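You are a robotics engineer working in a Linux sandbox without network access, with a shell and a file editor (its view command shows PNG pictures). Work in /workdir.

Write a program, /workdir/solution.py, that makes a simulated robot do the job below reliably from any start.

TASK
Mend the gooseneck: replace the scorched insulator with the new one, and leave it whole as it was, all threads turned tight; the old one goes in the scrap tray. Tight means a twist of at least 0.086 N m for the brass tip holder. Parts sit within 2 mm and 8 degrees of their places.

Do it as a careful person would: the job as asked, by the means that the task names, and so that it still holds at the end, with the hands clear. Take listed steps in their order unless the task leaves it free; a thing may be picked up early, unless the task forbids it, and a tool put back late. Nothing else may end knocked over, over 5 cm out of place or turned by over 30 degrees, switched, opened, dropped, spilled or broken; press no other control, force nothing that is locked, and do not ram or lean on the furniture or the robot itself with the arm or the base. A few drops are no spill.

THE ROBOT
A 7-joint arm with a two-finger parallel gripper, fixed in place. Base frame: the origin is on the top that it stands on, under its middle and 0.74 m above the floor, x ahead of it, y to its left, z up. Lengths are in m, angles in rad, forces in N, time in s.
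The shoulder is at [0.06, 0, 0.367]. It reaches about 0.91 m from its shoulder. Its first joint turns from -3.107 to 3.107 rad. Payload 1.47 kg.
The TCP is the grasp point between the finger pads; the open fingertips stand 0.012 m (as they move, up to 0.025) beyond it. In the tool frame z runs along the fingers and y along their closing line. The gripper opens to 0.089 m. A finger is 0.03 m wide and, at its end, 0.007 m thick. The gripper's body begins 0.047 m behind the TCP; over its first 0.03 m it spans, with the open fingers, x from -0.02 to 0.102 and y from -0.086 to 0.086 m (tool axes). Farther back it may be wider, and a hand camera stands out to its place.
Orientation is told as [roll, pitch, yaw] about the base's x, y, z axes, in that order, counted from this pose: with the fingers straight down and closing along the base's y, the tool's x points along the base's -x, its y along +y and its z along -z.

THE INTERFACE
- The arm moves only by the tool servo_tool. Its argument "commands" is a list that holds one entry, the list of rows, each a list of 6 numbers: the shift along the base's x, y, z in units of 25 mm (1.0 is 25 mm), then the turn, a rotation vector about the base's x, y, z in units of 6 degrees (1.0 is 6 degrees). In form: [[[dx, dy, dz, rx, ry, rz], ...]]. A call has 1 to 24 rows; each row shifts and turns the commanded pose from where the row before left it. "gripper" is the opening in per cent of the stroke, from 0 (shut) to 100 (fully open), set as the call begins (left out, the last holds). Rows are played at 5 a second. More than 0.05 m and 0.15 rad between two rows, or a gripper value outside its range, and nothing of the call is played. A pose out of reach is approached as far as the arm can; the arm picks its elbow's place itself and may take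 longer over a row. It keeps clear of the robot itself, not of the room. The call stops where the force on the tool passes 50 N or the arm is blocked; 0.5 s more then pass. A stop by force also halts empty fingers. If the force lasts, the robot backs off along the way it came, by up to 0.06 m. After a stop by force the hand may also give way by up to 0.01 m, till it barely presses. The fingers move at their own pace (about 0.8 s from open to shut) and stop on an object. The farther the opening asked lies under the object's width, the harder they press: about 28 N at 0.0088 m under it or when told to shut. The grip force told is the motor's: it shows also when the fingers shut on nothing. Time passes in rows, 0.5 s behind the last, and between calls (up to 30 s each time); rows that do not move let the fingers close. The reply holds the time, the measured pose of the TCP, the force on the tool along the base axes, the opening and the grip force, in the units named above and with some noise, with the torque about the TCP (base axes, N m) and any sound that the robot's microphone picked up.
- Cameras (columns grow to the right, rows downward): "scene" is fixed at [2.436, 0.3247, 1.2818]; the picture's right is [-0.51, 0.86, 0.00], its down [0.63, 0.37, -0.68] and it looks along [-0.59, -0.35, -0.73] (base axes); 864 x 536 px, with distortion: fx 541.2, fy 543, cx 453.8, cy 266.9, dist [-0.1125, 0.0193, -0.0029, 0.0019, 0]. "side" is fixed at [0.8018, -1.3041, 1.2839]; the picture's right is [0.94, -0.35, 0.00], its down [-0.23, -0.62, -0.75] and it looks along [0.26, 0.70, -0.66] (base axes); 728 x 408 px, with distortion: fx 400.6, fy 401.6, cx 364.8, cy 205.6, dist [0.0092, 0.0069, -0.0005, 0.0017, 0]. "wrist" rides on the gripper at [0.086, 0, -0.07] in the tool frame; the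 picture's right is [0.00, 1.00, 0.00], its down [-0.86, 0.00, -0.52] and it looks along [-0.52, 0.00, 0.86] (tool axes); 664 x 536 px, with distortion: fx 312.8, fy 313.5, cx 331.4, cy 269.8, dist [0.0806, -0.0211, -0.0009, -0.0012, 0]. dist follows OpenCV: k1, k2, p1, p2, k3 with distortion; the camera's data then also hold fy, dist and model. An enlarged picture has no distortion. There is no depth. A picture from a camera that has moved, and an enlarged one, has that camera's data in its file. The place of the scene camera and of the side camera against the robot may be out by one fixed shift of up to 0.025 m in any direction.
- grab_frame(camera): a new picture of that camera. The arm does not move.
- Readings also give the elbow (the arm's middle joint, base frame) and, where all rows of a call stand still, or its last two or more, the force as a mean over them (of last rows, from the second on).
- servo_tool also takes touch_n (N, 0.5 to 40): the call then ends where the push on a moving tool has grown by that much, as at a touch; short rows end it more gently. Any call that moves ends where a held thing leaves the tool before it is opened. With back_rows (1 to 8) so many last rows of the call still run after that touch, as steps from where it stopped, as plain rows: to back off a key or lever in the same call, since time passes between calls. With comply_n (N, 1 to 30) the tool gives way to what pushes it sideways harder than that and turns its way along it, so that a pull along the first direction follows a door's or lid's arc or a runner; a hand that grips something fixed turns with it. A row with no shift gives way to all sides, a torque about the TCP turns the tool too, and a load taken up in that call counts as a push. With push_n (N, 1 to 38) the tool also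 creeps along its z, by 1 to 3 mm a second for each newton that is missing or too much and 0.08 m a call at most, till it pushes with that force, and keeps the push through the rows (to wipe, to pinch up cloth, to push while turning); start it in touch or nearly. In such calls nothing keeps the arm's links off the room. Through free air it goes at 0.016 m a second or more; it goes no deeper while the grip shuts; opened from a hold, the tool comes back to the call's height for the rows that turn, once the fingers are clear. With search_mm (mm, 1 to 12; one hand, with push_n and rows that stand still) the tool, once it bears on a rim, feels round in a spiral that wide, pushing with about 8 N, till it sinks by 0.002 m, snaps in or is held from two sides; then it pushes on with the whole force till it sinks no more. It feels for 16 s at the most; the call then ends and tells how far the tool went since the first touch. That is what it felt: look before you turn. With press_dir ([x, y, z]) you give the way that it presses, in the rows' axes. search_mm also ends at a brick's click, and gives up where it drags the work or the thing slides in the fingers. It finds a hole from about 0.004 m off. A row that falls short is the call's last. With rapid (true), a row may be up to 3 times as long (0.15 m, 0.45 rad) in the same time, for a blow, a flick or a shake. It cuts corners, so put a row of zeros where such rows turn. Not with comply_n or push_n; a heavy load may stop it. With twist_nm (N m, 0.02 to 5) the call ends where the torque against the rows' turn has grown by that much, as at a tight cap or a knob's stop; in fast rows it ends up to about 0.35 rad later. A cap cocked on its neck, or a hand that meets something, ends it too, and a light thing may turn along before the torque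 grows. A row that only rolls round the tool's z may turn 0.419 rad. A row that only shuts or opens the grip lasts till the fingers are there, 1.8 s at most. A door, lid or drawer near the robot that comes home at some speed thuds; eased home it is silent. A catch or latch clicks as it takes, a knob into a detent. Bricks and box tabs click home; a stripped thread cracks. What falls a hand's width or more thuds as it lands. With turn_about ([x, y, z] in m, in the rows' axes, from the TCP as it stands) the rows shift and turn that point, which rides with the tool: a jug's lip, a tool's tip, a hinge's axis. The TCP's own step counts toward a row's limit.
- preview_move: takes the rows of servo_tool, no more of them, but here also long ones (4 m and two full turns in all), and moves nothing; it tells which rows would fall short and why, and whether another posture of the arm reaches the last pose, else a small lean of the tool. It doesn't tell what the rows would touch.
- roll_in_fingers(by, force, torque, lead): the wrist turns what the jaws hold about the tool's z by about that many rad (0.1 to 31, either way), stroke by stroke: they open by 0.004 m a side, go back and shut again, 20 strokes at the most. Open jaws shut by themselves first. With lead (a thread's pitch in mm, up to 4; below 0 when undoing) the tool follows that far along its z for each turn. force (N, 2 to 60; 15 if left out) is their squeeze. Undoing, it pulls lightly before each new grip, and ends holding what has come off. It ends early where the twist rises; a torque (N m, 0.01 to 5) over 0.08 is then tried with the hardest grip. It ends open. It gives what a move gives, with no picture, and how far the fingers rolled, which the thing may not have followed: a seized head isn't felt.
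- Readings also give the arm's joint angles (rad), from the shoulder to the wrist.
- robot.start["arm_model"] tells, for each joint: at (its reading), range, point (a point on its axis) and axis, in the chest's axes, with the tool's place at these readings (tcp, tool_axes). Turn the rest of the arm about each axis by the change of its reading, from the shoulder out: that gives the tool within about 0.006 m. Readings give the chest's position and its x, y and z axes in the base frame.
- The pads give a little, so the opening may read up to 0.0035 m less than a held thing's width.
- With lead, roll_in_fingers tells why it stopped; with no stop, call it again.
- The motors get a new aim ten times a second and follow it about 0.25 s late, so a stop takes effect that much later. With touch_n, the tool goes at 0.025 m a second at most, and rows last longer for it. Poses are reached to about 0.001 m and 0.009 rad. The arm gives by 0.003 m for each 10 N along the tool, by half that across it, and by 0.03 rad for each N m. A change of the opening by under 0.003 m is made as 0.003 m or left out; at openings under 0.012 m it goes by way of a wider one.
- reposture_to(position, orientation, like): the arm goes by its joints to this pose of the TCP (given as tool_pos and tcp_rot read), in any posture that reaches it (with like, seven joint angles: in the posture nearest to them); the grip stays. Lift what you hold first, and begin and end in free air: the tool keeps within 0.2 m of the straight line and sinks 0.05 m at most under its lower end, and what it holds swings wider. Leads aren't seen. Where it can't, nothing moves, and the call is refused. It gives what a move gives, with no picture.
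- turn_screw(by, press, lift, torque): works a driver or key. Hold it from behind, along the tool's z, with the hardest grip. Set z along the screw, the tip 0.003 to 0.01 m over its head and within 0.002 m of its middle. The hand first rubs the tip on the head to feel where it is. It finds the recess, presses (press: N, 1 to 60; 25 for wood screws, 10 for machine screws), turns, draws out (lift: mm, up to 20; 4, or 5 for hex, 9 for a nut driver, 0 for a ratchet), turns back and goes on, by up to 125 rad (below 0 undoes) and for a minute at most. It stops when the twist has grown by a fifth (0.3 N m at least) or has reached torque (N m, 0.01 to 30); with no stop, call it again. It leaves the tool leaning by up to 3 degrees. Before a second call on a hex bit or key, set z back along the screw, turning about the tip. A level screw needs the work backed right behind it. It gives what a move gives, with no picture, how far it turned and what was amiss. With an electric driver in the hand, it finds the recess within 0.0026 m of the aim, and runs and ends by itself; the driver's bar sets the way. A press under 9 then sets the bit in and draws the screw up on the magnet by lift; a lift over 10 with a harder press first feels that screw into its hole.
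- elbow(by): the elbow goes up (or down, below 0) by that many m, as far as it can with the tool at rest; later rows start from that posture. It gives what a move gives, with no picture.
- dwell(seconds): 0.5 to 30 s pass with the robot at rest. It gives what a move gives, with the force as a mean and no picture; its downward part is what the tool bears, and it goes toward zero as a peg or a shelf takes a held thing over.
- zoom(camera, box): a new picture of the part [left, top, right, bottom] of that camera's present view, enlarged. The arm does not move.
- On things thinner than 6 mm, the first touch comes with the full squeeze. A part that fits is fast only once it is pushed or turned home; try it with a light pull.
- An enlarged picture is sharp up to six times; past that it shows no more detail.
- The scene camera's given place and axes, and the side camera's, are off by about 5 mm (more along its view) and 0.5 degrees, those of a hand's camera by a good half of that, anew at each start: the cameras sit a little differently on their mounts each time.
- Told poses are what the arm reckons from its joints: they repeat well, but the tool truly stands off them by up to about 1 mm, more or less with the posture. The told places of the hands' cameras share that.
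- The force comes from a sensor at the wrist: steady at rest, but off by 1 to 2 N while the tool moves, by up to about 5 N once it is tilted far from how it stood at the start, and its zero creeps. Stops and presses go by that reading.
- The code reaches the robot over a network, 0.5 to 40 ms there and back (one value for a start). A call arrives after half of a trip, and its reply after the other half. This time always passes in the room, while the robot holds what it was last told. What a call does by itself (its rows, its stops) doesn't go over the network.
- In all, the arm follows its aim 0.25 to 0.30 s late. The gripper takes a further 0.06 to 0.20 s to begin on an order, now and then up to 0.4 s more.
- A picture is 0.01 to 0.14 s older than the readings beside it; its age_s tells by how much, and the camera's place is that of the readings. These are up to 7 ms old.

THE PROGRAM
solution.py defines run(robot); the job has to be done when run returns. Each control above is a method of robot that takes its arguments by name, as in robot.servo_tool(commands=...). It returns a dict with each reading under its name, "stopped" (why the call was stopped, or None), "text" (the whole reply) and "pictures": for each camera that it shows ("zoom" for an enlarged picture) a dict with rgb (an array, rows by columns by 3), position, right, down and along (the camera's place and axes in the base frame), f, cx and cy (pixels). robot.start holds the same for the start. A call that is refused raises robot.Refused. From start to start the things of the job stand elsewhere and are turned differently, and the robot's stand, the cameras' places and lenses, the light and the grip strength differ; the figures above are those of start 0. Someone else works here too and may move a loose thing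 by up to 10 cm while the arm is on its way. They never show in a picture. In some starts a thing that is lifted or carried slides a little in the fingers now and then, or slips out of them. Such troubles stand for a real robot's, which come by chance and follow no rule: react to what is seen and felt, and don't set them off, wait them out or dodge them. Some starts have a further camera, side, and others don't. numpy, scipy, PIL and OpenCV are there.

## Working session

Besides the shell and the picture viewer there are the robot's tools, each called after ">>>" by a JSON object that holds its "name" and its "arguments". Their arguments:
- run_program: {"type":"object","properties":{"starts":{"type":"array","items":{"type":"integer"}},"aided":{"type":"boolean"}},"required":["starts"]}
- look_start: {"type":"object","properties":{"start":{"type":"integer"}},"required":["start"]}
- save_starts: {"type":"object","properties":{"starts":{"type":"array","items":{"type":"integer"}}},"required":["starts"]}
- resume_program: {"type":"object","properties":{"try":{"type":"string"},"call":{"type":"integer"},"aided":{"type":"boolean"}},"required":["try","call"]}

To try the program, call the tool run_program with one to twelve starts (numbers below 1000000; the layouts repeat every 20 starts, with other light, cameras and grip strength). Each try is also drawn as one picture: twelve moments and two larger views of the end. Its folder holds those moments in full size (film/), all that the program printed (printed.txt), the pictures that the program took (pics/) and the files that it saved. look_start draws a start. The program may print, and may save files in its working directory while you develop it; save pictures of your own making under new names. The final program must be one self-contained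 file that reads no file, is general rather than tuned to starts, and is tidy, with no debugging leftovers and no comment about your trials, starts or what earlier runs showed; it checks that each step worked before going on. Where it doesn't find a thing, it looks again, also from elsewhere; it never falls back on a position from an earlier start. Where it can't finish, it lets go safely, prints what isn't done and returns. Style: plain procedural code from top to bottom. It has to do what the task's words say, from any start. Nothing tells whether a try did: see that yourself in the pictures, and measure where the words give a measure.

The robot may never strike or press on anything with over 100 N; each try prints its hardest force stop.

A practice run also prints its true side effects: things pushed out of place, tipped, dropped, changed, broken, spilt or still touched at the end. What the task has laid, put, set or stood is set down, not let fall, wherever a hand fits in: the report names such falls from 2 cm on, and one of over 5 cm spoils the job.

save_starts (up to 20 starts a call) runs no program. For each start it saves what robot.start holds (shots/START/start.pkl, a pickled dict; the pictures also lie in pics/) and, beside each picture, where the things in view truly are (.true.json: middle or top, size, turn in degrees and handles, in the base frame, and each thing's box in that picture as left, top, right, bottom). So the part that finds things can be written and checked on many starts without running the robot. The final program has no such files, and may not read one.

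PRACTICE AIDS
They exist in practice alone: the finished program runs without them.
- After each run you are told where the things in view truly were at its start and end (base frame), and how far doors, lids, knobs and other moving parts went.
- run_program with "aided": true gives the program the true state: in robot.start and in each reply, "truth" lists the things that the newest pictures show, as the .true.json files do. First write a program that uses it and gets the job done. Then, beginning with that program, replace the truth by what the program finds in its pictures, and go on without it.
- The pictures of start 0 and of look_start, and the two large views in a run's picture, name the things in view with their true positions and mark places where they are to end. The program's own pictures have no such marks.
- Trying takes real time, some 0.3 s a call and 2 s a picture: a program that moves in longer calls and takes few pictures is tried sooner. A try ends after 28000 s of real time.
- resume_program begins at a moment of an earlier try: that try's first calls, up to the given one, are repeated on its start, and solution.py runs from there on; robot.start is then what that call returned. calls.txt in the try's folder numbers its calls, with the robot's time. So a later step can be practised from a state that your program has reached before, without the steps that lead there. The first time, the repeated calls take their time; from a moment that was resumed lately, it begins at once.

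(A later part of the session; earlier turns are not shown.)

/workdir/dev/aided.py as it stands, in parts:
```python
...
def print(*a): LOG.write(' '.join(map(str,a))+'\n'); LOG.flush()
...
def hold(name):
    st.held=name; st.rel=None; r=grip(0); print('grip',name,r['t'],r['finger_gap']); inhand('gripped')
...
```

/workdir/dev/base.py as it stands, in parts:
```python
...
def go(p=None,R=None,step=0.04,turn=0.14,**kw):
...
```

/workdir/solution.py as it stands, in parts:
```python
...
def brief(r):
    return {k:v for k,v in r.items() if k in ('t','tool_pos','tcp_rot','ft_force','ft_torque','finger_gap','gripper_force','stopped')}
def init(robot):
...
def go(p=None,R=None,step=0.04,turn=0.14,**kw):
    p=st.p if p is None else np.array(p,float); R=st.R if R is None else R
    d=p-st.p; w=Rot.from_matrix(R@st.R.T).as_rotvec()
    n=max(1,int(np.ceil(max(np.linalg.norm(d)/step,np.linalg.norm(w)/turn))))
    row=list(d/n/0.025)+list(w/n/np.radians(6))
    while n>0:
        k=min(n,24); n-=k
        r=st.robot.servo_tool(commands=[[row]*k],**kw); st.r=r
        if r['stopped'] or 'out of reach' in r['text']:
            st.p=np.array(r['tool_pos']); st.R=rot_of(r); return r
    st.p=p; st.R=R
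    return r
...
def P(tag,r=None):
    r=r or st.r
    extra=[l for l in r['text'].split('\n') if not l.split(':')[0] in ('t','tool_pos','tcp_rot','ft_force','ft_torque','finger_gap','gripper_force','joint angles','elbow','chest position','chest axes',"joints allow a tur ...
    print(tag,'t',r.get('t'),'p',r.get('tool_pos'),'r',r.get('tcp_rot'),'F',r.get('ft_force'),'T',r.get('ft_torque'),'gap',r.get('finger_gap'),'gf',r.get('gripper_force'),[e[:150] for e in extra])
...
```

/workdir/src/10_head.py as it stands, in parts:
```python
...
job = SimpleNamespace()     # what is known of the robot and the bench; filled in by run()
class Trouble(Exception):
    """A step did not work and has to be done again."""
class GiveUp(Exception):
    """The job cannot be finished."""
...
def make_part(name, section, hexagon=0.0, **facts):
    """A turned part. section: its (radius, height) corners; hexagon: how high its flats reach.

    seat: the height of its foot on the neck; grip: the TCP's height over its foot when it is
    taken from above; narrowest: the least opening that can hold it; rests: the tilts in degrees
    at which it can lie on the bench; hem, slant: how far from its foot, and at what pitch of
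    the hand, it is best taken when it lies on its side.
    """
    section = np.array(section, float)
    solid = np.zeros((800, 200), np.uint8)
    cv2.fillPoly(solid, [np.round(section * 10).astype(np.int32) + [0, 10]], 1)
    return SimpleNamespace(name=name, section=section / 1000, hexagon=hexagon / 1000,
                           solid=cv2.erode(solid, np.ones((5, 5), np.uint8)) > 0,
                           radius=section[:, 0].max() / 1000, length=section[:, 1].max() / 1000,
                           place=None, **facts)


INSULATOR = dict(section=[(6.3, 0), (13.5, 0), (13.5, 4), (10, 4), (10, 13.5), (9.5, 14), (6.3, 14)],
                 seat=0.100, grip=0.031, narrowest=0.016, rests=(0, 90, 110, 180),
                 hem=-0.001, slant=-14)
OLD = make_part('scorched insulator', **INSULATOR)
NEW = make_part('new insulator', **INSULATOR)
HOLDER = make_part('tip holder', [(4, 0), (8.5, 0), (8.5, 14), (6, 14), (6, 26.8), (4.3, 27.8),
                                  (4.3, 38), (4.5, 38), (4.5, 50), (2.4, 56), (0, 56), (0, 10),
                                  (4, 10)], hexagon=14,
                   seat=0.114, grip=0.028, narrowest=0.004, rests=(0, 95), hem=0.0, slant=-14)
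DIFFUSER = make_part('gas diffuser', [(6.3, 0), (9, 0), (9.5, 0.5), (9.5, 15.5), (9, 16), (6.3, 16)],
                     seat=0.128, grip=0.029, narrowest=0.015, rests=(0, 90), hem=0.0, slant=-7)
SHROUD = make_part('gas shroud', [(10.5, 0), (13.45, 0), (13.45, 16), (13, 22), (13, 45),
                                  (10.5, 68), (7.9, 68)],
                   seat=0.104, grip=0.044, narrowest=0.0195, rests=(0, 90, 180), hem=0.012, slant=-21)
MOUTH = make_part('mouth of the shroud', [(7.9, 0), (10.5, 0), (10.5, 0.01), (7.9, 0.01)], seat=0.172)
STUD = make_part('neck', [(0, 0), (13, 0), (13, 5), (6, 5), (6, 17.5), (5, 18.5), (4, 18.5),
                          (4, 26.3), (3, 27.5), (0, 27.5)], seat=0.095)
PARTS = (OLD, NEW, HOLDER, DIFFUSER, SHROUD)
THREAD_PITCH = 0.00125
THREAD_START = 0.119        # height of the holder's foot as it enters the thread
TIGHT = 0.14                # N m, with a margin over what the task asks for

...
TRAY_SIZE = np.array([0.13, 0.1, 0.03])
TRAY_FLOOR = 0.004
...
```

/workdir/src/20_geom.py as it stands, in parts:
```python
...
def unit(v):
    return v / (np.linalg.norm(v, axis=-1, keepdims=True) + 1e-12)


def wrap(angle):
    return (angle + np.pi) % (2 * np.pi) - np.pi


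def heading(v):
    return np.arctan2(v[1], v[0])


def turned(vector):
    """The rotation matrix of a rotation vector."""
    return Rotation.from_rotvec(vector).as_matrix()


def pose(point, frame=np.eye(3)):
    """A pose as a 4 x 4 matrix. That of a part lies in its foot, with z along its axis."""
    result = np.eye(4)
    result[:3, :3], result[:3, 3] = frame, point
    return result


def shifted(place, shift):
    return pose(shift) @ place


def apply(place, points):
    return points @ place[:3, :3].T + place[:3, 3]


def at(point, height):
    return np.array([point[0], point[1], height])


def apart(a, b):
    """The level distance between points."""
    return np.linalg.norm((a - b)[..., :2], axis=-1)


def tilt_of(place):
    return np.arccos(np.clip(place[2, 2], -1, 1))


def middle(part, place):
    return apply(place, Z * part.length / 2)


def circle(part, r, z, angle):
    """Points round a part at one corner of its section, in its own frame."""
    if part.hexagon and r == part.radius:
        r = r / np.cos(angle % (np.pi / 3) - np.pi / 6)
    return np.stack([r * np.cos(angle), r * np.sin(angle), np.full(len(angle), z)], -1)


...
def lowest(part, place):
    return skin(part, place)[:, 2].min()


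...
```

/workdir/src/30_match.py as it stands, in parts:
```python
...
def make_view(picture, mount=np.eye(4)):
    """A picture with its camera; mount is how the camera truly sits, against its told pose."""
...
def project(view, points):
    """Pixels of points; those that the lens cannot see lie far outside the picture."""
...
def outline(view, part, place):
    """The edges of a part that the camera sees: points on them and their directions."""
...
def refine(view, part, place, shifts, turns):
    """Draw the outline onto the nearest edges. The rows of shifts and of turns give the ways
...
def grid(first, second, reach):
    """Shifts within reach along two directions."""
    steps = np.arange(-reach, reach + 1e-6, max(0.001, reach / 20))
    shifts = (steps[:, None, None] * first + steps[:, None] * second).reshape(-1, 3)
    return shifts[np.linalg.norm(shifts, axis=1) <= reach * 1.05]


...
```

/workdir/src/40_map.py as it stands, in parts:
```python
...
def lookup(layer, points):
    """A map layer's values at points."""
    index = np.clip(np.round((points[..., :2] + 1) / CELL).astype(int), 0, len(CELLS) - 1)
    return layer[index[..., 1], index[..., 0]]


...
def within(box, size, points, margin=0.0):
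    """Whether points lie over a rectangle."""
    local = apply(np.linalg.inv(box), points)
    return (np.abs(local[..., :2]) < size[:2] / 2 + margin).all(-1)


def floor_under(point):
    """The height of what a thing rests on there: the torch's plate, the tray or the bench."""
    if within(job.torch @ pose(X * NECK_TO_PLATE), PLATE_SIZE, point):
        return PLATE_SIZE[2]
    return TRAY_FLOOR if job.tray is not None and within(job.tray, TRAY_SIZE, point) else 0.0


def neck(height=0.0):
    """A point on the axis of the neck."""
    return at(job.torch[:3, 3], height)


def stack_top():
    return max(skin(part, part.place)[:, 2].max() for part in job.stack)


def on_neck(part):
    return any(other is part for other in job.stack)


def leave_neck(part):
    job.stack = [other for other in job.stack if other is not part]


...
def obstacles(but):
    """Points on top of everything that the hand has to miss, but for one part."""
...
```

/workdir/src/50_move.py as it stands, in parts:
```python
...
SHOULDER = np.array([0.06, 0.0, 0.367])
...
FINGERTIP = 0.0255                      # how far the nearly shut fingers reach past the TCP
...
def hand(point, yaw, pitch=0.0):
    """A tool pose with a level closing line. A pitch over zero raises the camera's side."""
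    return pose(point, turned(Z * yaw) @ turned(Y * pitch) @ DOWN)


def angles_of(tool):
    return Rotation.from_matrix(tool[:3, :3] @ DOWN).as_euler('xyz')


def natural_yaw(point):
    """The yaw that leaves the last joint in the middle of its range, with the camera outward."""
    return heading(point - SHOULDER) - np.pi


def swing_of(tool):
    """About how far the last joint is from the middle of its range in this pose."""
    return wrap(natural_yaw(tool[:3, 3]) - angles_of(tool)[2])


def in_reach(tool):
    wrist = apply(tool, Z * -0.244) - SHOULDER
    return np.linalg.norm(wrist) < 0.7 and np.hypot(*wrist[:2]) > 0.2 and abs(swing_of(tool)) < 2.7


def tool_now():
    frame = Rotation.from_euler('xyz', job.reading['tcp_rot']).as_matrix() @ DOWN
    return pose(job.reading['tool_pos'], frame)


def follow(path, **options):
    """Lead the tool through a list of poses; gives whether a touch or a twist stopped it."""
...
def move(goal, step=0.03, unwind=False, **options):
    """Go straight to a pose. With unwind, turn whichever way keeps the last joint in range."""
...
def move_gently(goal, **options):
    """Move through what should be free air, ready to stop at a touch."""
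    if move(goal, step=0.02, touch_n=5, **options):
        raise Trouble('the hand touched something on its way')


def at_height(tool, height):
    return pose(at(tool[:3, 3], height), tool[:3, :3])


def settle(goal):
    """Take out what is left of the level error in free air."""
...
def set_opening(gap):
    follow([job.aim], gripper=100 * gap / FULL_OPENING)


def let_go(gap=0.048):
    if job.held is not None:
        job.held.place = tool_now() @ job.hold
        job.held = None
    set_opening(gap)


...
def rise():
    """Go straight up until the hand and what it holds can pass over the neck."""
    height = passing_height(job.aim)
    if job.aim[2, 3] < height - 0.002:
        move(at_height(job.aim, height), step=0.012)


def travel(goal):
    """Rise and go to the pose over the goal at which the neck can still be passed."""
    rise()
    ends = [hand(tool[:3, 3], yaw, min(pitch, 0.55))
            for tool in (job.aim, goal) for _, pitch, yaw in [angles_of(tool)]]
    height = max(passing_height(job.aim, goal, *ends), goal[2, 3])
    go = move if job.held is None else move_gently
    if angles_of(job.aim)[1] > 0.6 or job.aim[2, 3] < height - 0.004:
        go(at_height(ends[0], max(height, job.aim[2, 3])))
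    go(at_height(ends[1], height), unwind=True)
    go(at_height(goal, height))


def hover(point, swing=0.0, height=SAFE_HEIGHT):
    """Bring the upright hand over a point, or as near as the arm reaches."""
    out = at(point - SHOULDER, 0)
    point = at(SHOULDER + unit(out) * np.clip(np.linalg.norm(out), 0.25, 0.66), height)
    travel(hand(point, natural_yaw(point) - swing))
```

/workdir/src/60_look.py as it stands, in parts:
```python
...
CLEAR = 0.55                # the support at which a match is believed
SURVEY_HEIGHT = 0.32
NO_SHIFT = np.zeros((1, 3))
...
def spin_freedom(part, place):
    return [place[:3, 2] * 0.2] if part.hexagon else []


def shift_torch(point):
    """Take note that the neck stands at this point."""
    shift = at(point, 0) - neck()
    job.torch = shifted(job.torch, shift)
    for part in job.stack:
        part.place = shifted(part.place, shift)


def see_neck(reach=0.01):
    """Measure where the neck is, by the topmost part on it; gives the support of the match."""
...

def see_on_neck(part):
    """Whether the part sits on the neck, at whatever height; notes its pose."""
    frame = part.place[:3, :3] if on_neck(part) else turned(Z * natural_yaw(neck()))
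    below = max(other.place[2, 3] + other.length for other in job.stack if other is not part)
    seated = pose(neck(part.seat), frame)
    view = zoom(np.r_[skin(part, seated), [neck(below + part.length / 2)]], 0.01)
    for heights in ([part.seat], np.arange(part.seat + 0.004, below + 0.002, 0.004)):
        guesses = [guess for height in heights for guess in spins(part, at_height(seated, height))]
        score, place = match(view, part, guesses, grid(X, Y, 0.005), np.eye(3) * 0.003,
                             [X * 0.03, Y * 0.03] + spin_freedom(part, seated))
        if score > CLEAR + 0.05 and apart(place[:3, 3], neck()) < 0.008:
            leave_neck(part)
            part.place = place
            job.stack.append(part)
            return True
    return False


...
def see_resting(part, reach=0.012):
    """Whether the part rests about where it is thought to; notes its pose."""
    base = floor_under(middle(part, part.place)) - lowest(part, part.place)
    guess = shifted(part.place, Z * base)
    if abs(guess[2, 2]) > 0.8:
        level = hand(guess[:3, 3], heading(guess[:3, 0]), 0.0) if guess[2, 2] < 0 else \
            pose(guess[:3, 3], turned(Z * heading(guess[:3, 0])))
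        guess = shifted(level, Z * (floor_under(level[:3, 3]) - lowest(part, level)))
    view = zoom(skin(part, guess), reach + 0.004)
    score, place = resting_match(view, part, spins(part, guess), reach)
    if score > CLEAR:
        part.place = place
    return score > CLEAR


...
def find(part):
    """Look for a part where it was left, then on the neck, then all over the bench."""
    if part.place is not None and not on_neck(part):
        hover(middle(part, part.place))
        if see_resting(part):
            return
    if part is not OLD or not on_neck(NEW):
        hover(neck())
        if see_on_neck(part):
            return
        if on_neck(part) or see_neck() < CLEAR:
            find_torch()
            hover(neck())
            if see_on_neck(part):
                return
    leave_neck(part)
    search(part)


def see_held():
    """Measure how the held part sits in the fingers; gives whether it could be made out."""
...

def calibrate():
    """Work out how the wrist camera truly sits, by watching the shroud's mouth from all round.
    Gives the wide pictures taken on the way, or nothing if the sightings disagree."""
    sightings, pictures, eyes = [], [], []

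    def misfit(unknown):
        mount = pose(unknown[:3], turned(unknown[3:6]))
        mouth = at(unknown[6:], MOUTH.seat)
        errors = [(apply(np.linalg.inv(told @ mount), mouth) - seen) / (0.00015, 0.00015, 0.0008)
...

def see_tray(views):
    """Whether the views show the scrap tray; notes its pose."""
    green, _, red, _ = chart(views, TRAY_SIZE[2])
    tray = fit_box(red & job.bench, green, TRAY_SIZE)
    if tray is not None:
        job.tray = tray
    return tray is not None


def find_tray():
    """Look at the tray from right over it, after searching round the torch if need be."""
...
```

View /workdir/start0/pics/000_wrist.png

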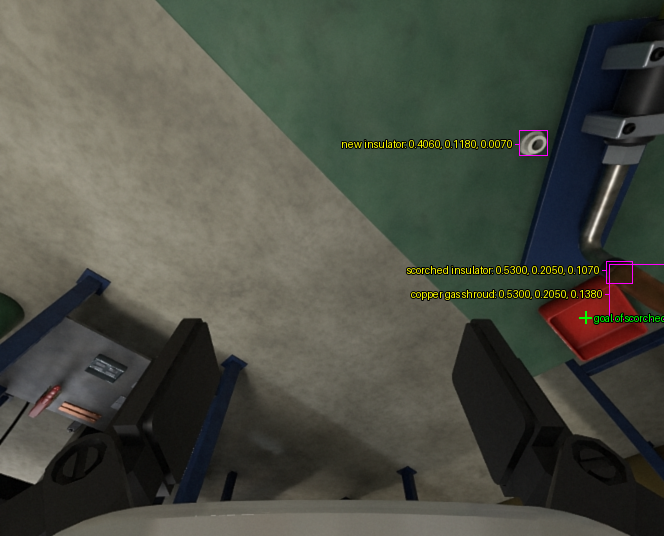

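View /workdir/start0/pics/000_scene.png

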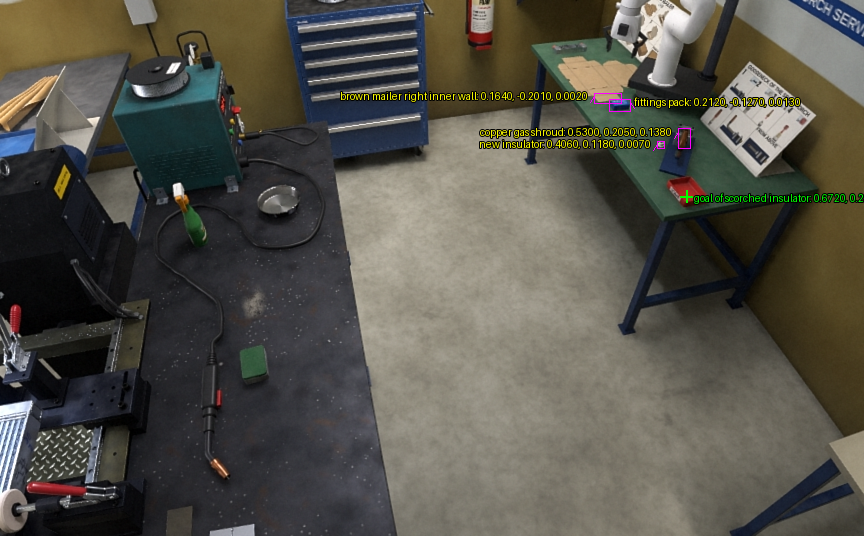

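```bash
cd /workdir
cat > src/70_plan.py <<'EOF'


# ---------------------------------------------------------------- choosing grips and places

PITCH_RANGE = (-0.45, 1.22)     # how far the hand can lean when it is close to the bench


def clearance(tool, gap, points):
    """How far the hand stays from some points as it comes straight down to a pose."""
    drops = np.array([0, 0.008, 0.02, 0.04, 0.07, 0.11, 0.15])
    x, y, z = np.moveaxis(apply(np.linalg.inv(tool), points - Z * drops[:, None, None]), -1, 0)
    y = np.abs(y)
    fingers = [np.abs(x) - 0.015, z - FINGERTIP, -0.047 - z, gap / 2 - y,
               y - gap / 2 - 0.008 - 0.55 * (FINGERTIP - z)]
    body = [np.abs(x) - np.clip(0.006 - 0.3 * z, 0.02, 0.055), y - 0.075, np.abs(z + 0.2) - 0.153]
    camera = [np.abs(x - 0.0525) - 0.0525, y - 0.03, np.abs(z + 0.085) - 0.035]
    return min(np.max(sides, axis=0).min() for sides in (fingers, body, camera))


def choose(options, part, wanted):
    """The best of some (cost, tool pose, opening, ...): each mm short of the wanted clearance
    adds one to the cost. Gives None if the hand fits in none."""
    points = obstacles(part)
    best, chosen = np.inf, None
    for option in sorted(options, key=lambda option: option[0]):
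        cost, tool, gap = option[:3]
        if cost < best and in_reach(tool):
            room = clearance(tool, gap, points[apart(points, tool[:3, 3]) < 0.36])
            cost += 1000 * max(wanted - room, 0)
            if room > 0.001 and cost < best:
                best, chosen = cost, option[1:]
    return chosen


def opening_for(part):
    return 2 * part.radius + 0.018


def grips(part):
    """The ways to take a part: (cost, tool pose, opening). One that lies on its side is best
    taken with its top towards the camera, as it can then be stood up."""
    place, ways = part.place, []
    axis, base = place[:3, 2], lowest(part, place)
    if abs(axis[2]) > 0.8:
        tip = part.grip - FINGERTIP if axis[2] > 0 else max(part.length - 0.02, 0.005)
        for turn in np.radians(range(-180, 180, 60 if part.hexagon else 15)):
            for pitch in (0, 0.25, -0.25, 0.5):
                pad = at(place[:3, 3], base + tip + 0.006 + 0.012 * abs(pitch))
                tool = hand(pad, heading(place[:3, 0]) + turn, pitch)
                ways.append((0.5 * abs(turn) + 20 * abs(pitch), tool @ pose(Z * (0.006 - FINGERTIP))))
    else:
        for cost, turn, pitch in ((0, np.pi, np.radians(part.slant)), (8, np.pi, 0), (9, np.pi, 0.35),
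                                  (10, 0, 0), (11, 0, 0.35), (11, 0, -0.35)):
            for along in (0, 0.012, -0.008, 0.6 * part.length - 0.012):
                tip = apply(place, Z * (part.hem + 0.015 + along))
                tool = hand(at(tip, base + 0.0012 + 0.015 * abs(pitch)), heading(axis) + turn, pitch)
                ways.append((cost + 8 * (along != 0), tool @ pose(-Z * FINGERTIP)))
    return [(cost + 0.5 * abs(swing_of(tool)) + 300 * less, tool, opening_for(part) - less)
            for cost, tool in ways for less in (0, 0.011)]


def upright_pitch():
    """The pitch of the hand at which the held part stands upright."""
    return np.arctan2(job.hold[0, 2], -job.hold[2, 2])


def holding_at(spot, yaw, pitch):
    """The tool pose that sets the held part down on a spot."""
    tool = hand(np.zeros(3), yaw, pitch)
    place = tool @ job.hold
    fingers = -FINGERTIP * np.cos(pitch) - 0.015 * abs(np.sin(pitch))
    return shifted(tool, spot - at(middle(job.held, place), min(lowest(job.held, place), fingers)))


def place_on_bench():
    """Where to set the held part down: upright if the hand can lean so far, else on its side
    and turned so that it can be stood up next. Gives (tool pose, opening, spot)."""
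    part = job.held
    pitches = wrap(upright_pitch() + np.array([0, np.pi / 2, -np.pi / 2]))
    miss = np.abs(pitches - np.clip(pitches, *PITCH_RANGE))
    pitch = np.clip(pitches[0 if miss[0] < 0.55 else miss.argmin()], *PITCH_RANGE)
    near = (apart(CELLS, neck()) < 0.35) & (job.room > 0.03) & (job.inland > 0.06)
    points, options = obstacles(part), []
    others = [other.place[:3, 3] for other in PARTS if other is not part and other.place is not None]
    for spot in CELLS[::7, ::7][near[::7, ::7]]:
        if apart(points, spot).min() < 0.03 or apart(np.array(others + [neck()]), spot).min() < 0.085:
            continue
        for swing in (0, 0.8, -0.8, 1.6, -1.6):
            tool = holding_at(spot, natural_yaw(spot) - swing, pitch)
            top = (tool @ job.hold)[:3, 2]
            if abs(swing) * pitch < 0.6 and top @ unit(at(spot - SHOULDER, 0)) > -0.5:
                cost = 40 * apart(spot, neck()) + abs(swing) + 60 * max(0.15 - lookup(job.inland, spot), 0)
                options.append((cost, tool, opening_for(part), spot))
    chosen = choose(options, part, 0.02)
    if chosen is None:
        raise GiveUp(f'there is no room on the bench for the {part.name}')
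    return chosen


def place_in_tray():
    """Where to set the held part down in the scrap tray: (tool pose, opening, spot)."""
    options = []
    for shift in grid(X, Y, 0.02)[::53].tolist() + NO_SHIFT.tolist():
        spot = apply(job.tray, at(shift, TRAY_FLOOR))
        for swing in np.radians(range(-90, 91, 15)):
            for pitch in (0, 0.25, 0.5):
                cost = 100 * np.linalg.norm(shift) + abs(swing) + 8 * pitch
                options.append((cost, holding_at(spot, natural_yaw(spot) - swing, pitch), 0.036, spot))
    chosen = choose(options, job.held, 0.012)
    if chosen is None:
        raise GiveUp('the hand cannot get into the scrap tray')
    return chosen
EOF
cat > src/80_handle.py <<'EOF'


# ---------------------------------------------------------------- handling parts

def shut_on(part):
    set_opening(0)
    if not max(part.narrowest, 0.008) < job.reading['finger_gap'] < 2 * part.radius + 0.004:
        raise Trouble(f'the fingers missed the {part.name}')


def reach_for(tool, gap):
    """Put the open fingers round something, coming from above."""
    travel(tool)
    set_opening(gap)
    move_gently(tool)
    settle(tool)


def lift(part):
    """Lift the part that the fingers are shut on, and see how it hangs."""
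    job.hold = np.linalg.inv(tool_now()) @ part.place
    job.hold[1, 3] -= middle(part, job.hold)[1]
    job.held, job.hold_seen = part, True
    leave_neck(part)
    if move(shifted(job.aim, Z * 0.012), step=0.002, touch_n=20):
        let_go(opening_for(part))
        raise Trouble(f'the {part.name} is stuck')
    rise()
    see_held()


def take(part):
    """Pick up a part that has just been seen."""
    grip = choose(grips(part), part, 0.01)
    if grip is None:
        raise Trouble(f'the hand cannot get at the {part.name}')
    reach_for(*grip)
    if not on_neck(part):
        planned = middle(part, part.place)
        if not see_resting(part) or apart(middle(part, part.place), planned) > 0.003:
            raise Trouble(f'the {part.name} is no longer where it was')
    shut_on(part)
    lift(part)


def set_down(tool, gap, spot):
    """Carry the held part to a spot, lower it until it touches and let it go."""
    part, planned = job.held, upright_pitch()
    _, pitch, yaw = angles_of(tool)
    travel(tool)
    see_held()
    if abs(wrap(upright_pitch() - planned)) > 0.15:
        raise Trouble(f'the {part.name} has turned in the fingers')
    tool = holding_at(spot, yaw, pitch)
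    early = move(shifted(tool, Z * 0.012), step=0.02, touch_n=5)
    if early and see_held() and lowest(part, tool_now() @ job.hold) > spot[2] + 0.006:
        raise Trouble(f'something is in the way of the {part.name}')
    if not early:
        move(shifted(tool, Z * -0.006), step=0.0015, touch_n=3)
    let_go(gap)
    rise()


def twist(angle, lead=True, step=0.14, **options):
    """Turn the hand about the neck, anticlockwise for an angle over zero, and follow the thread."""
    rise_per_radian = lead * THREAD_PITCH / (2 * np.pi)
    angles = np.linspace(0, angle, int(np.ceil(abs(angle) / step)) + 1)[1:]
    return follow([pose(neck(a * rise_per_radian), turned(Z * a)) @ shifted(job.aim, -neck())
                   for a in angles], **options)


def holder_grip(swing):
    """The pose on the flats of the holder that is nearest to a swing of the wrist."""
    flats = heading(HOLDER.place[:3, 0])
    sixths = np.round(wrap(natural_yaw(neck()) - swing - flats) / (np.pi / 3))
    return hand(neck(HOLDER.place[2, 3] + HOLDER.grip), flats + sixths * np.pi / 3)


def turn_holder(angle, **options):
    """Turn the gripped holder and keep track of it; gives whether its twist stopped the turn."""
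    before = job.aim
    stopped = twist(angle, **options)
    angle = wrap(angles_of(job.aim)[2] - angles_of(before)[2] - angle / 2) + angle / 2
    height = max(HOLDER.place[2, 3] + angle * THREAD_PITCH / (2 * np.pi), HOLDER.seat)
    HOLDER.place = pose(neck(height), turned(Z * (heading(HOLDER.place[:3, 0]) + angle)))
    return stopped


def regrip_holder(swing):
    """Open the fingers a little and swing the wrist back to fresh flats."""
    goal = holder_grip(swing)
    set_opening(0.028)
    twist(swing_of(job.aim) - swing_of(goal), lead=False, step=0.35)
    follow([goal])


def unscrew():
    """Undo the holder by half turns until a light pull finds it free, and lift it off."""
    reach_for(holder_grip(np.pi / 2), opening_for(HOLDER))
    for _ in range(14):
        shut_on(HOLDER)
        turn_holder(np.pi, step=0.35)
        if not move(shifted(job.aim, Z * 0.004), step=0.001, touch_n=3):
            HOLDER.place = shifted(HOLDER.place, Z * 0.004)
            return lift(HOLDER)
        regrip_holder(np.pi / 2)
    raise Trouble('the tip holder does not come free')


def screw_tight():
    """Run the holder down its thread and tighten it in small steps, reading the twist at rest."""
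    reach_for(holder_grip(-np.pi / 2), opening_for(HOLDER))
    for _ in range(16):
        zero = torque_at_rest()
        shut_on(HOLDER)
        if turn_holder(swing_of(job.aim) - np.pi / 2 - 0.1, twist_nm=0.1):
            for _ in range(12):
                if not 0.02 < torque_at_rest() - zero < TIGHT:
                    break
                turn_holder(-0.035, lead=False)
        if torque_at_rest() - zero >= TIGHT:
            return let_go(0.03)
        regrip_holder(-np.pi / 2)
    raise Trouble('the tip holder does not get tight')


def torque_at_rest():
    follow([job.aim] * 3)
    return job.reading['ft_torque'][2]


def snap_home():
    """Push the shroud until it snaps in, and try it with a light pull."""
    tool = hand(at(SHROUD.place[:3, 3], SHROUD.place[2, 3] + SHROUD.grip), natural_yaw(neck()))
    reach_for(tool, opening_for(SHROUD))
    shut_on(SHROUD)
    move(shifted(tool, Z * -0.016), step=0.001, touch_n=22)
    set_opening(0.036)
    move(at_height(tool, SHROUD.seat + SHROUD.grip))
    shut_on(SHROUD)
    fast = move(shifted(job.aim, Z * 0.004), step=0.0005, touch_n=3)
    let_go(opening_for(SHROUD))
    if not fast:
        raise Trouble('the gas shroud did not snap in')


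def lower_onto_neck():
    """Thread the held part onto the neck as far as it goes without force, and let it go."""
    part = job.held
    for _ in range(4):
        swing = -2.0 if part is HOLDER else np.clip(wrap(heading(job.hold[:3, 0] * [-1, 1, 0])), -2, 2)
        yaw = natural_yaw(neck()) - swing
        travel(hand(neck() + turned(Z * yaw) @ X * 0.035, yaw))
        if not see_held() or abs(upright_pitch()) > 0.3:
            raise Trouble(f'the {part.name} is askew in the fingers')
        if see_neck() < CLEAR:
            raise Trouble('the neck is no longer where it was')
        tool = hand(np.zeros(3), yaw, upright_pitch())
        tool = shifted(tool, neck(part.entry) - (tool @ job.hold)[:3, 3])
        travel(tool)
        move_gently(shifted(tool, Z * (stack_top() + 0.006 - part.entry)))
        settle(job.aim)
        move(shifted(tool, Z * -0.004), step=0.002, touch_n=4)
        if tool_now()[2, 3] - tool[2, 3] < part.leeway:
            break
    else:
        raise Trouble(f'the {part.name} does not go onto the neck')
    job.held = None
    part.place = pose(neck(part.entry), (tool @ job.hold)[:3, :3])
    job.stack.append(part)
    if part is HOLDER:
        follow([job.aim] * 3, push_n=3)
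        turn_holder(-4.0, twist_nm=0.1)
    let_go(opening_for(part))
EOF
cat > src/90_job.py <<'EOF'


# ---------------------------------------------------------------- the job

def take_off(part):
    """Take a part off the neck and stand it on the bench."""
    find(part)
    if on_neck(part):
        if part is HOLDER:
            unscrew()
        else:
            take(part)
        set_down(*place_on_bench())
        find(part)
    if on_neck(part):
        raise Trouble(f'the {part.name} is still on the neck')


def is_scrapped(part):
    find_tray()
    find(part)
    return job.scrapped and within(job.tray, TRAY_SIZE, middle(part, part.place), -0.005)


def scrap(part):
    """Set a part down in the scrap tray, unless it is seen to lie there as it was set."""
    if is_scrapped(part):
        return
    job.scrapped = False
    take(part)
    find_tray()
    set_down(*place_in_tray())
    job.scrapped = True
    if not is_scrapped(part):
        raise Trouble(f'the {part.name} is not in the tray')


def put_on(part):
    """Put a part on the neck, make it fast and see that it is home."""
    find(part)
    if not on_neck(part) or part.place[2, 3] > part.entry + 0.002:
        take(part)
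        if not job.hold_seen or abs(upright_pitch()) > 0.2:
            raise Trouble(f'the {part.name} has to be stood up and taken afresh')
        lower_onto_neck()
        find(part)
    if on_neck(part) and part in (HOLDER, SHROUD):
        (screw_tight if part is HOLDER else snap_home)()
        find(part)
    if not on_neck(part) or part.place[2, 3] > part.seat + SEATED:
        raise Trouble(f'the {part.name} is not home')


def free_hand():
    """Set down whatever is held, and get the open hand clear of the work."""
    if job.held is not None:
        rise()
        see_held()
        set_down(*place_on_bench())
    else:
        set_opening(min(max(job.reading['finger_gap'] + 0.012, 0.03), 0.05))
        rise()
    job.reading = job.robot.dwell(seconds=1.5)


def insist(step, *parts):
    """Do a step, and do it again from a fresh look for as long as there is hope."""
    for attempt in range(12):
        try:
            if attempt:
                free_hand()
            return step(*parts)
        except (Trouble, job.robot.Refused) as trouble:
            print(f'Trying again: {trouble}.')
    raise GiveUp('the same step has failed too often')


def begin(robot):
    job.robot, job.reading = robot, robot.start
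    job.aim = tool_now()
    job.held, job.hold, job.hold_seen = None, np.eye(4), False
    job.mount, job.lens = np.eye(4), make_view(robot.start['pictures']['wrist'])
    job.eye = np.linalg.inv(job.aim) @ job.lens.told
    job.tray, job.scrapped = None, False
    job.stack = [STUD, OLD, HOLDER, DIFFUSER, SHROUD]
    for part in PARTS:
        part.place = None


def run(robot):
    begin(robot)
    steps = [('find the torch', survey),
             ('find the new insulator', search, NEW),
             ('take the gas shroud off', take_off, SHROUD),
             ('take the gas diffuser off', take_off, DIFFUSER),
             ('unscrew the tip holder', take_off, HOLDER),
             ('scrap the scorched insulator', scrap, OLD),
             ('put the new insulator on', put_on, NEW),
             ('screw the tip holder tight', put_on, HOLDER),
             ('put the gas diffuser on', put_on, DIFFUSER),
             ('push the gas shroud home', put_on, SHROUD),
             ('check the scrap tray', scrap, OLD)]
    try:
        while steps:
            insist(*steps[0][1:])
            steps.pop(0)
        print('The gooseneck is mended.')
    except GiveUp as reason:
        print(f'Stopped, as {reason}. Not done: {", ".join(step[0] for step in steps)}.')
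    try:
        insist(free_hand)
        move(at_height(job.aim, SURVEY_HEIGHT))
    except (GiveUp, Trouble) as reason:
        print(f'The hand is not clear of the work, as {reason}.')
EOF
python - <<'EOF'
import re
p='/workdir/src/10_head.py'; s=open(p).read()
s=s.replace("""    seat: the height of its foot on the neck; grip: the TCP's height over its foot when it is
    taken from above;""","""    seat: the height of its foot on the neck; entry: how low it gets there without force, and
    leeway: how far over that it may be let go; grip: the TCP's height over its foot when it is
    taken from above;""")
s=s.replace("seat=0.100, grip","seat=0.100, entry=0.100, leeway=0.016, grip")
s=s.replace("seat=0.114, grip","seat=0.114, entry=0.119, leeway=0.0022, grip")
s=s.replace("seat=0.128, grip","seat=0.128, entry=0.128, leeway=0.012, grip")
s=s.replace("seat=0.104, grip","seat=0.104, entry=0.106, leeway=0.012, grip")
s=s.replace("THREAD_START = 0.119        # height of the holder's foot as it enters the thread\n","SEATED = 0.0013             # how far over its seat a part may seem to be\n")
open(p,'w').write(s)
p='/workdir/src/60_look.py'; s=open(p).read()
s=s.replace("""            leave_neck(part)
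            part.place = place
            job.stack.append(part)
            return True
""","""            if abs(place[2, 3] - part.seat) < SEATED:
                place = refine(view, part, pose(at(place[:3, 3], part.seat), levelled(place)),
                               [X * 0.01, Y * 0.01], spin_freedom(part, seated))
            leave_neck(part)
            if part in (HOLDER, SHROUD) and place[2, 3] < part.entry + 0.001:
                shift_torch(place[:3, 3])
            part.place = place
            job.stack.append(part)
            return True
""")
s=s.replace("""    base = floor_under(middle(part, part.place)) - lowest(part, part.place)
    guess = shifted(part.place, Z * base)
    if abs(guess[2, 2]) > 0.8:
        level = hand(guess[:3, 3], heading(guess[:3, 0]), 0.0) if guess[2, 2] < 0 else \\
            pose(guess[:3, 3], turned(Z * heading(guess[:3, 0])))
        guess = shifted(level, Z * (floor_under(level[:3, 3]) - lowest(part, level)))
""","""    guess = part.place
    if abs(guess[2, 2]) > 0.8:
        guess = pose(guess[:3, 3], levelled(guess))
    guess = shifted(guess, Z * (floor_under(middle(part, guess)) - lowest(part, guess)))
""")
open(p,'w').write(s)
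p='/workdir/src/20_geom.py'; s=open(p).read()
s=s.replace('''def tilt_of(place):
    return np.arccos(np.clip(place[2, 2], -1, 1))
''','''def levelled(place):
    """The axes of a pose with z set straight up or down, whichever is nearer."""
    up = np.sign(place[2, 2])
    return turned(Z * heading(place[:3, 0])) @ np.diag([1, up, up])
''')
open(p,'w').write(s)
p='/workdir/src/50_move.py'; s=open(p).read()
s=s.replace('''    """Bring the upright hand over a point, or as near as the arm reaches."""
    out = at(point - SHOULDER, 0)
    point = at(SHOULDER + unit(out) * np.clip(np.linalg.norm(out), 0.25, 0.66), height)
    travel(hand(point, natural_yaw(point) - swing))
''','''    """Bring the hand over a point; where the arm does not reach so far, lean towards it."""
    distance = apart(point, SHOULDER)
    near = np.clip(distance, 0.25, 0.66)
    point = at(SHOULDER + unit(at(point - SHOULDER, 0)) * near, height)
    pitch = np.arctan2(distance - near, height) if swing == 0 else 0.0
    travel(hand(point, natural_yaw(point) - swing, np.clip(pitch, 0, 0.5)))
''')
s=s.replace("    go(at_height(goal, height))\n","    move(at_height(goal, height))\n")
open(p,'w').write(s)
EOF
grep -n "tilt_of" src/*; sed -n 1,30p dev/data.py; head -c 1500 runs/021_start3/tags.jsonl; cat runs/021_start3/printed.txt | head -20
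```

```text
import json, glob, os, numpy as np, cv2
def load_pic(png):
    d=json.load(open(png[:-4]+'.json')); d['rgb']=cv2.imread(png)[:,:,::-1].copy(); return d
def load_run(run):
    fs=sorted(f for f in glob.glob(run+'/pics/*.png') if not os.path.basename(f).startswith('000_'))
    tags=[json.loads(l) for l in open(run+'/tags.jsonl')]
    for t,f in zip(tags,fs):
        t['file']=f; t['th']={x['name']:x for x in t['truth']}
    return tags[:len(fs)]
{"tag": "overview", "tool_pos": [0.2092, 0.3992, 0.35], "tcp_rot": [0.0, -0.005, -1.742], "gap": 0.089, "truth": [{"name": "new insulator", "centre": [0.37, 0.434, 0.007], "size": [0.027, 0.026, 0.014], "yaw": -58.0, "tilt": 0, "foot_top_z": [0.0, 0.014]}, {"name": "copper gas shroud", "centre": [0.23, 0.52, 0.138], "size": [0.027, 0.027, 0.068], "yaw": -130.0, "tilt": 0, "foot_top_z": [0.104, 0.172]}, {"name": "scorched insulator", "centre": [0.23, 0.52, 0.107], "size": [0.027, 0.026, 0.014], "yaw": -130.0, "tilt": 0, "foot_top_z": [0.1, 0.114]}, {"name": "leaflet", "centre": [-0.105, 0.444, 0.133], "size": [0.42, 0.193, 0.265], "yaw": 95.0, "tilt": 0, "foot_top_z": [0.0, 0.265]}, {"name": "torch gooseneck", "centre": [0.166, 0.443, 0.061], "size": [0.3, 0.1, 0.122], "yaw": -130.0, "tilt": 0, "foot_top_z": [0.0, 0.123]}, {"name": "scrap tray", "centre": [0.27, 0.68, 0.015], "size": [0.13, 0.1, 0.03], "yaw": 90.0, "tilt": 0, "foot_top_z": [0.0, 0.03]}, {"name": "gas diffuser", "centre": [0.23, 0.52, 0.136], "size": [0.019, 0.018, 0.016], "yaw": -130.0, "tilt": 0, "foot_top_z": [0.128, 0.144]}, {"name": "brass tip holder", "centre": [0.23, 0.52, 0.142], "size": [0.017, 0.02, 0.056], "yaw": -130.0, "tilt": 0, "foot_top_z": [0.114, 0.17]}]}
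{"tag": "cal", "tool_pos": [0.2295, 0.5211, 0.33], "tcp_rot": [0.002, -0.002, -1.749], "gap": 0.0621, "truth": [{"name": "new insulator", "centre": [0.37, 0.434, 0.007], "size": [0.027, 0.026, 0.014], "yaw": -58.0, "tilt": 0, "foot_top_z": [0
```

```bash
cd /workdir; ls runs/021_start3/pics | head -12; head -12 runs/021_start3/calls.txt | cut -c1-200; df -h /workdir | tail -1; du -sh runs
cat > dev/footer.py <<'EOF'


# ======================= development footer =======================
import time as _time, traceback as _tb, pickle as _pk, os as _os
_LOG = open('log.txt', 'w'); _REC = open('rec.pkl', 'wb'); _depth = [0]; _TH = {}; _n = [0]; _t = [0.0]; _pic = [0]
_NAMES = {'gas shroud': 'copper gas shroud', 'tip holder': 'brass tip holder'}
np.set_printoptions(precision=4, suppress=True, linewidth=200)
_os.makedirs('dbg', exist_ok=True)
def _log(*a):
    _LOG.write(f'{_n[0]:4d} {_t[0]:6.1f} ' + ' ' * _depth[0] + ' '.join(map(str, a)) + '\n'); _LOG.flush()
_print = print
def print(*a): _log('PRINT', *a); _print(*a)
def _truth(part):
    t = _TH.get(_NAMES.get(part.name, part.name))
    return t
def _note(r):
    for t in r.get('truth', []):
        if 'centre' in t and 'size' in t:
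            o = _TH.get(t['name']); held = getattr(job, 'held', None)
            if o and (np.linalg.norm(np.array(o['centre']) - t['centre']) > 0.0025 or abs(o['tilt'] - t['tilt']) > 3) and not (held is not None and _NAMES.get(held.name, held.name) == t['name']):
                _log('MOVED', t['name'], o['centre'], '->', t['centre'], 'tilt', t['tilt'])
            _TH[t['name']] = t
class _Spy:
    def __init__(s, robot):
        s.r = robot; s.start = robot.start; s.Refused = robot.Refused; _note(robot.start)
        _pk.dump(('start', {}, robot.start), _REC)
    def __getattr__(s, name):
        def call(**kw):
            _n[0] += 1
            r = getattr(s.r, name)(**kw); _t[0] = r.get('t', _t[0]); _note(r)
            _pk.dump((name, kw, {**r, 'pictures': {k: {**v, 'rgb': None} for k, v in r.get('pictures', {}).items()}}), _REC); _REC.flush()
            if r.get('pictures'): _pic[0] = _n[0]
            if 'tool_pos' in r:
                o = {k: (round(v, 3) if isinstance(v, float) else v) for k, v in kw.items() if k != 'commands'}
                _log('.', len(kw.get('commands', [[]])[0]), o or '', 'p', r['tool_pos'], 'r', r['tcp_rot'], 'F', r['ft_force'], 'Tz', r['ft_torque'][2], 'g', r['finger_gap'], 'j7', r['joint angles'][6], (r['stopped'] or '')[:60], r.get('heard') or '')
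            return r
        return call
def _short(v):
    if isinstance(v, SimpleNamespace): return getattr(v, 'name', 'view')
    if isinstance(v, np.ndarray) and v.shape == (4, 4): return f'<{v[:3,3]} z{np.round(v[:3,2],2)} x{np.degrees(heading(v[:3,0])):.0f}>'
    if isinstance(v, (tuple, list)): return '(' + ', '.join(_short(x) for x in v[:4]) + ')'
    if isinstance(v, (float, np.floating)): return f'{v:.3f}'
    return str(v)[:60]
def _wrap(name):
    f = globals()[name]
    def g(*a, **k):
        _log(name, *[_short(x) for x in a]); _depth[0] += 1; t0 = _time.process_time()
        try: r = f(*a, **k)
        finally: _depth[0] -= 1
        extra = ''
        part = a[0] if a and isinstance(a[0], SimpleNamespace) and hasattr(a[0], 'name') else None
        place = part.place if part is not None else None
        if name == 'see_held': part = job.held; place = tool_now() @ job.hold; extra = 'hold ' + _short(job.hold)
        if name in ('see_neck', 'calibrate', 'find_torch'): extra = f'neck {neck()[:2]} yaw {np.degrees(heading(job.torch[:3,0])):.1f} TRUE {_TH.get("torch gooseneck",{}).get("yaw")} {_TH.get(_NAMES.get(job.stack[-1].name,job.stack[-1].name),{}).get("centre")}'
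        if name == 'calibrate': extra += f' mount {job.mount[:3,3]}'
        if name == 'see_tray' and job.tray is not None: extra = _short(job.tray) + f' TRUE {_TH.get("scrap tray",{}).get("centre")} {_TH.get("scrap tray",{}).get("yaw")}'
        if name in ('see_on_neck', 'see_resting', 'search', 'see_held') and place is not None:
            extra += ' at ' + _short(place); t = _truth(part)
            if t: extra += f' ERR {np.round((middle(part, place) - t["centre"]) * 1000, 1)} tilt {t["tilt"]} yaw {t["yaw"]}'
        if r is not None or extra: _log('=', name, _short(r), extra, f'cpu {_time.process_time()-t0:.1f}')
        return r
    globals()[name] = g
for _f in ('survey find_plate_roughly find_torch calibrate map_bench see_tray find_tray search identify find see_neck see_on_neck see_resting see_held '
           'take lift set_down place_on_bench place_in_tray unscrew screw_tight snap_home lower_onto_neck take_off scrap put_on free_hand').split(): _wrap(_f)
_match = match; _k = [0]
def match(view, part, *a, **k):
    score, place = _match(view, part, *a, **k); _k[0] += 1
    im = np.ascontiguousarray((255 * (view.rgb / 255) ** 0.65).astype(np.uint8))
    for q in project(view, outline(view, part, place)[0]): cv2.circle(im, tuple(np.round(q * 8).astype(int).tolist()), 8, (0, 255, 255), -1, cv2.LINE_AA, 3)
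    cv2.putText(im, f'{_n[0]} {part.name[:14]} {score:.2f}', (5, 30), 0, 1.0, (255, 255, 0), 2)
    cv2.imwrite(f'dbg/{_n[0]:04d}_{_k[0]:03d}.jpg', im[:, :, ::-1], [1, 70])
    _log('match', part.name, f'{score:.2f}', _short(place)); return score, place
_run = run
def run(robot):
    try: (globals().get('_test') or _run)(_Spy(robot))
    except Exception: _log('CRASH', _tb.format_exc()); _print('CRASH', _tb.format_exc()[-600:])
    _log('END', [(n, t['centre'], t['yaw'], t['tilt']) for n, t in _TH.items() if t['size'][0] < 0.07], f'cpu {_time.process_time():.0f}')
EOF
cat > mk.sh <<'EOF'
#!/bin/bash
# mk.sh final | dev [extra.py]
cd /workdir
if [ "$1" = final ]; then cat src/*.py > solution.py; else cat src/*.py dev/footer.py $2 > solution.py; fi
python -m py_compile solution.py && wc -l solution.py
EOF
chmod +x mk.sh; ./mk.sh dev; python -m pyflakes solution.py 2>&1 | head
```

```text
000_scene.json
000_scene.png
000_side.json
000_side.png
000_wrist.json
000_wrist.png
003_wrist.json
003_wrist.png
006_zoom.json
006_zoom.png
008_zoom.json
008_zoom.png
1 0.8 s servo_tool
2 4.0 s servo_tool
3 4.0 s grab_frame
4 5.4 s servo_tool
5 5.4 s zoom
6 6.6 s servo_tool
7 6.6 s zoom
8 9.6 s servo_tool
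9 9.6 s zoom
10 10.7 s servo_tool
11 10.8 s zoom
12 15.9 s servo_tool
/dev/vda        252G  1.9G   80G   3% /
350M	runs
1435 solution.py
python3.13: No module named pyflakes
```

>>> {"name": "run_program", "arguments": {"starts": [0,1], "aided": true}}

```text
start 0: the program ran to its end; ended at 741 s after 502 calls; force stops 0; side effects: none; picture: runs/024_start0/film.png
truly, at the start (base frame, m): new insulator middle [0.406, 0.118, 0.007], turned -152.0 degrees; copper gas shroud middle [0.53, 0.205, 0.138], turned -175.0 degrees; scorched insulator middle [0.53, 0.205, 0.107], turned -175.0 degrees; scrap tray top [0.672, 0.29, 0.004], turned 45.0 degrees; fittings pack middle [0.212, -0.127, 0.013], turned 131.0 degrees; brown mailer right inner wall middle [0.164, -0.201, 0.002], turned to 0.0 degrees (shut 90.0, open 0.0)
truly, at the end (base frame, m): new insulator middle [0.53, 0.205, 0.107], turned -160.0 degrees; brass tip holder middle [0.53, 0.205, 0.142], turned -157.0 degrees; copper gas shroud middle [0.53, 0.205, 0.138], turned -174.0 degrees; scorched insulator middle [0.672, 0.291, 0.011], turned 142.0 degrees; scrap tray top [0.672, 0.29, 0.004], turned 45.0 degrees; scrap tray middle [0.672, 0.29, 0.015], turned 45.0 degrees; torch gooseneck middle [0.43, 0.196, 0.061], turned -175.0 degrees
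truly, parts that move: brown mailer right inner wall turns from 90 (shut) to 0 (open) degrees: 0 at the start, 0 to 0 on the way, 0 at the end; brown mailer right wall top turns from 90 (shut) to 0 (open) degrees: 0 at the start, 0 to 0 on the way, 0 at the end
Trying again: the tip holder does not get tight.
The gooseneck is mended.

start 1: the program ran to its end; ended at 837 s after 590 calls; force stops 0; side effects: none; picture: runs/024_start1/film.png
truly, at the start (base frame, m): new insulator middle [0.273, 0.331, 0.007], turned -73.0 degrees; brass tip holder middle [0.23, 0.47, 0.142], turned -130.0 degrees; copper gas shroud middle [0.23, 0.47, 0.138], turned -130.0 degrees; scorched insulator middle [0.23, 0.47, 0.107], turned -130.0 degrees; scrap tray top [0.27, 0.63, 0.004], turned 90.0 degrees; leaflet middle [-0.126, 0.442, 0.133], turned 89.0 degrees; torch gooseneck middle [0.166, 0.393, 0.061], turned -130.0 degrees
truly, at the end (base frame, m): new insulator middle [0.23, 0.469, 0.107], turned -90.0 degrees; brass tip holder middle [0.23, 0.469, 0.142], turned -171.0 degrees; copper gas shroud middle [0.23, 0.469, 0.138], turned -127.0 degrees; scorched insulator middle [0.27, 0.629, 0.011], turned 173.0 degrees; scrap tray top [0.27, 0.63, 0.004], turned 90.0 degrees; scrap tray middle [0.27, 0.63, 0.015], turned 90.0 degrees; torch gooseneck middle [0.166, 0.393, 0.061], turned -130.0 degrees
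truly, parts that move: brown mailer right inner wall turns from 90 (shut) to 0 (open) degrees: 0 at the start, 0 to 0 on the way, 0 at the end; brown mailer right wall top turns from 90 (shut) to 0 (open) degrees: 0 at the start, 0 to 0 on the way, 0 at the end
Trying again: the tip holder does not get tight.
Trying again: the tip holder does not get tight.
The gooseneck is mended.
```

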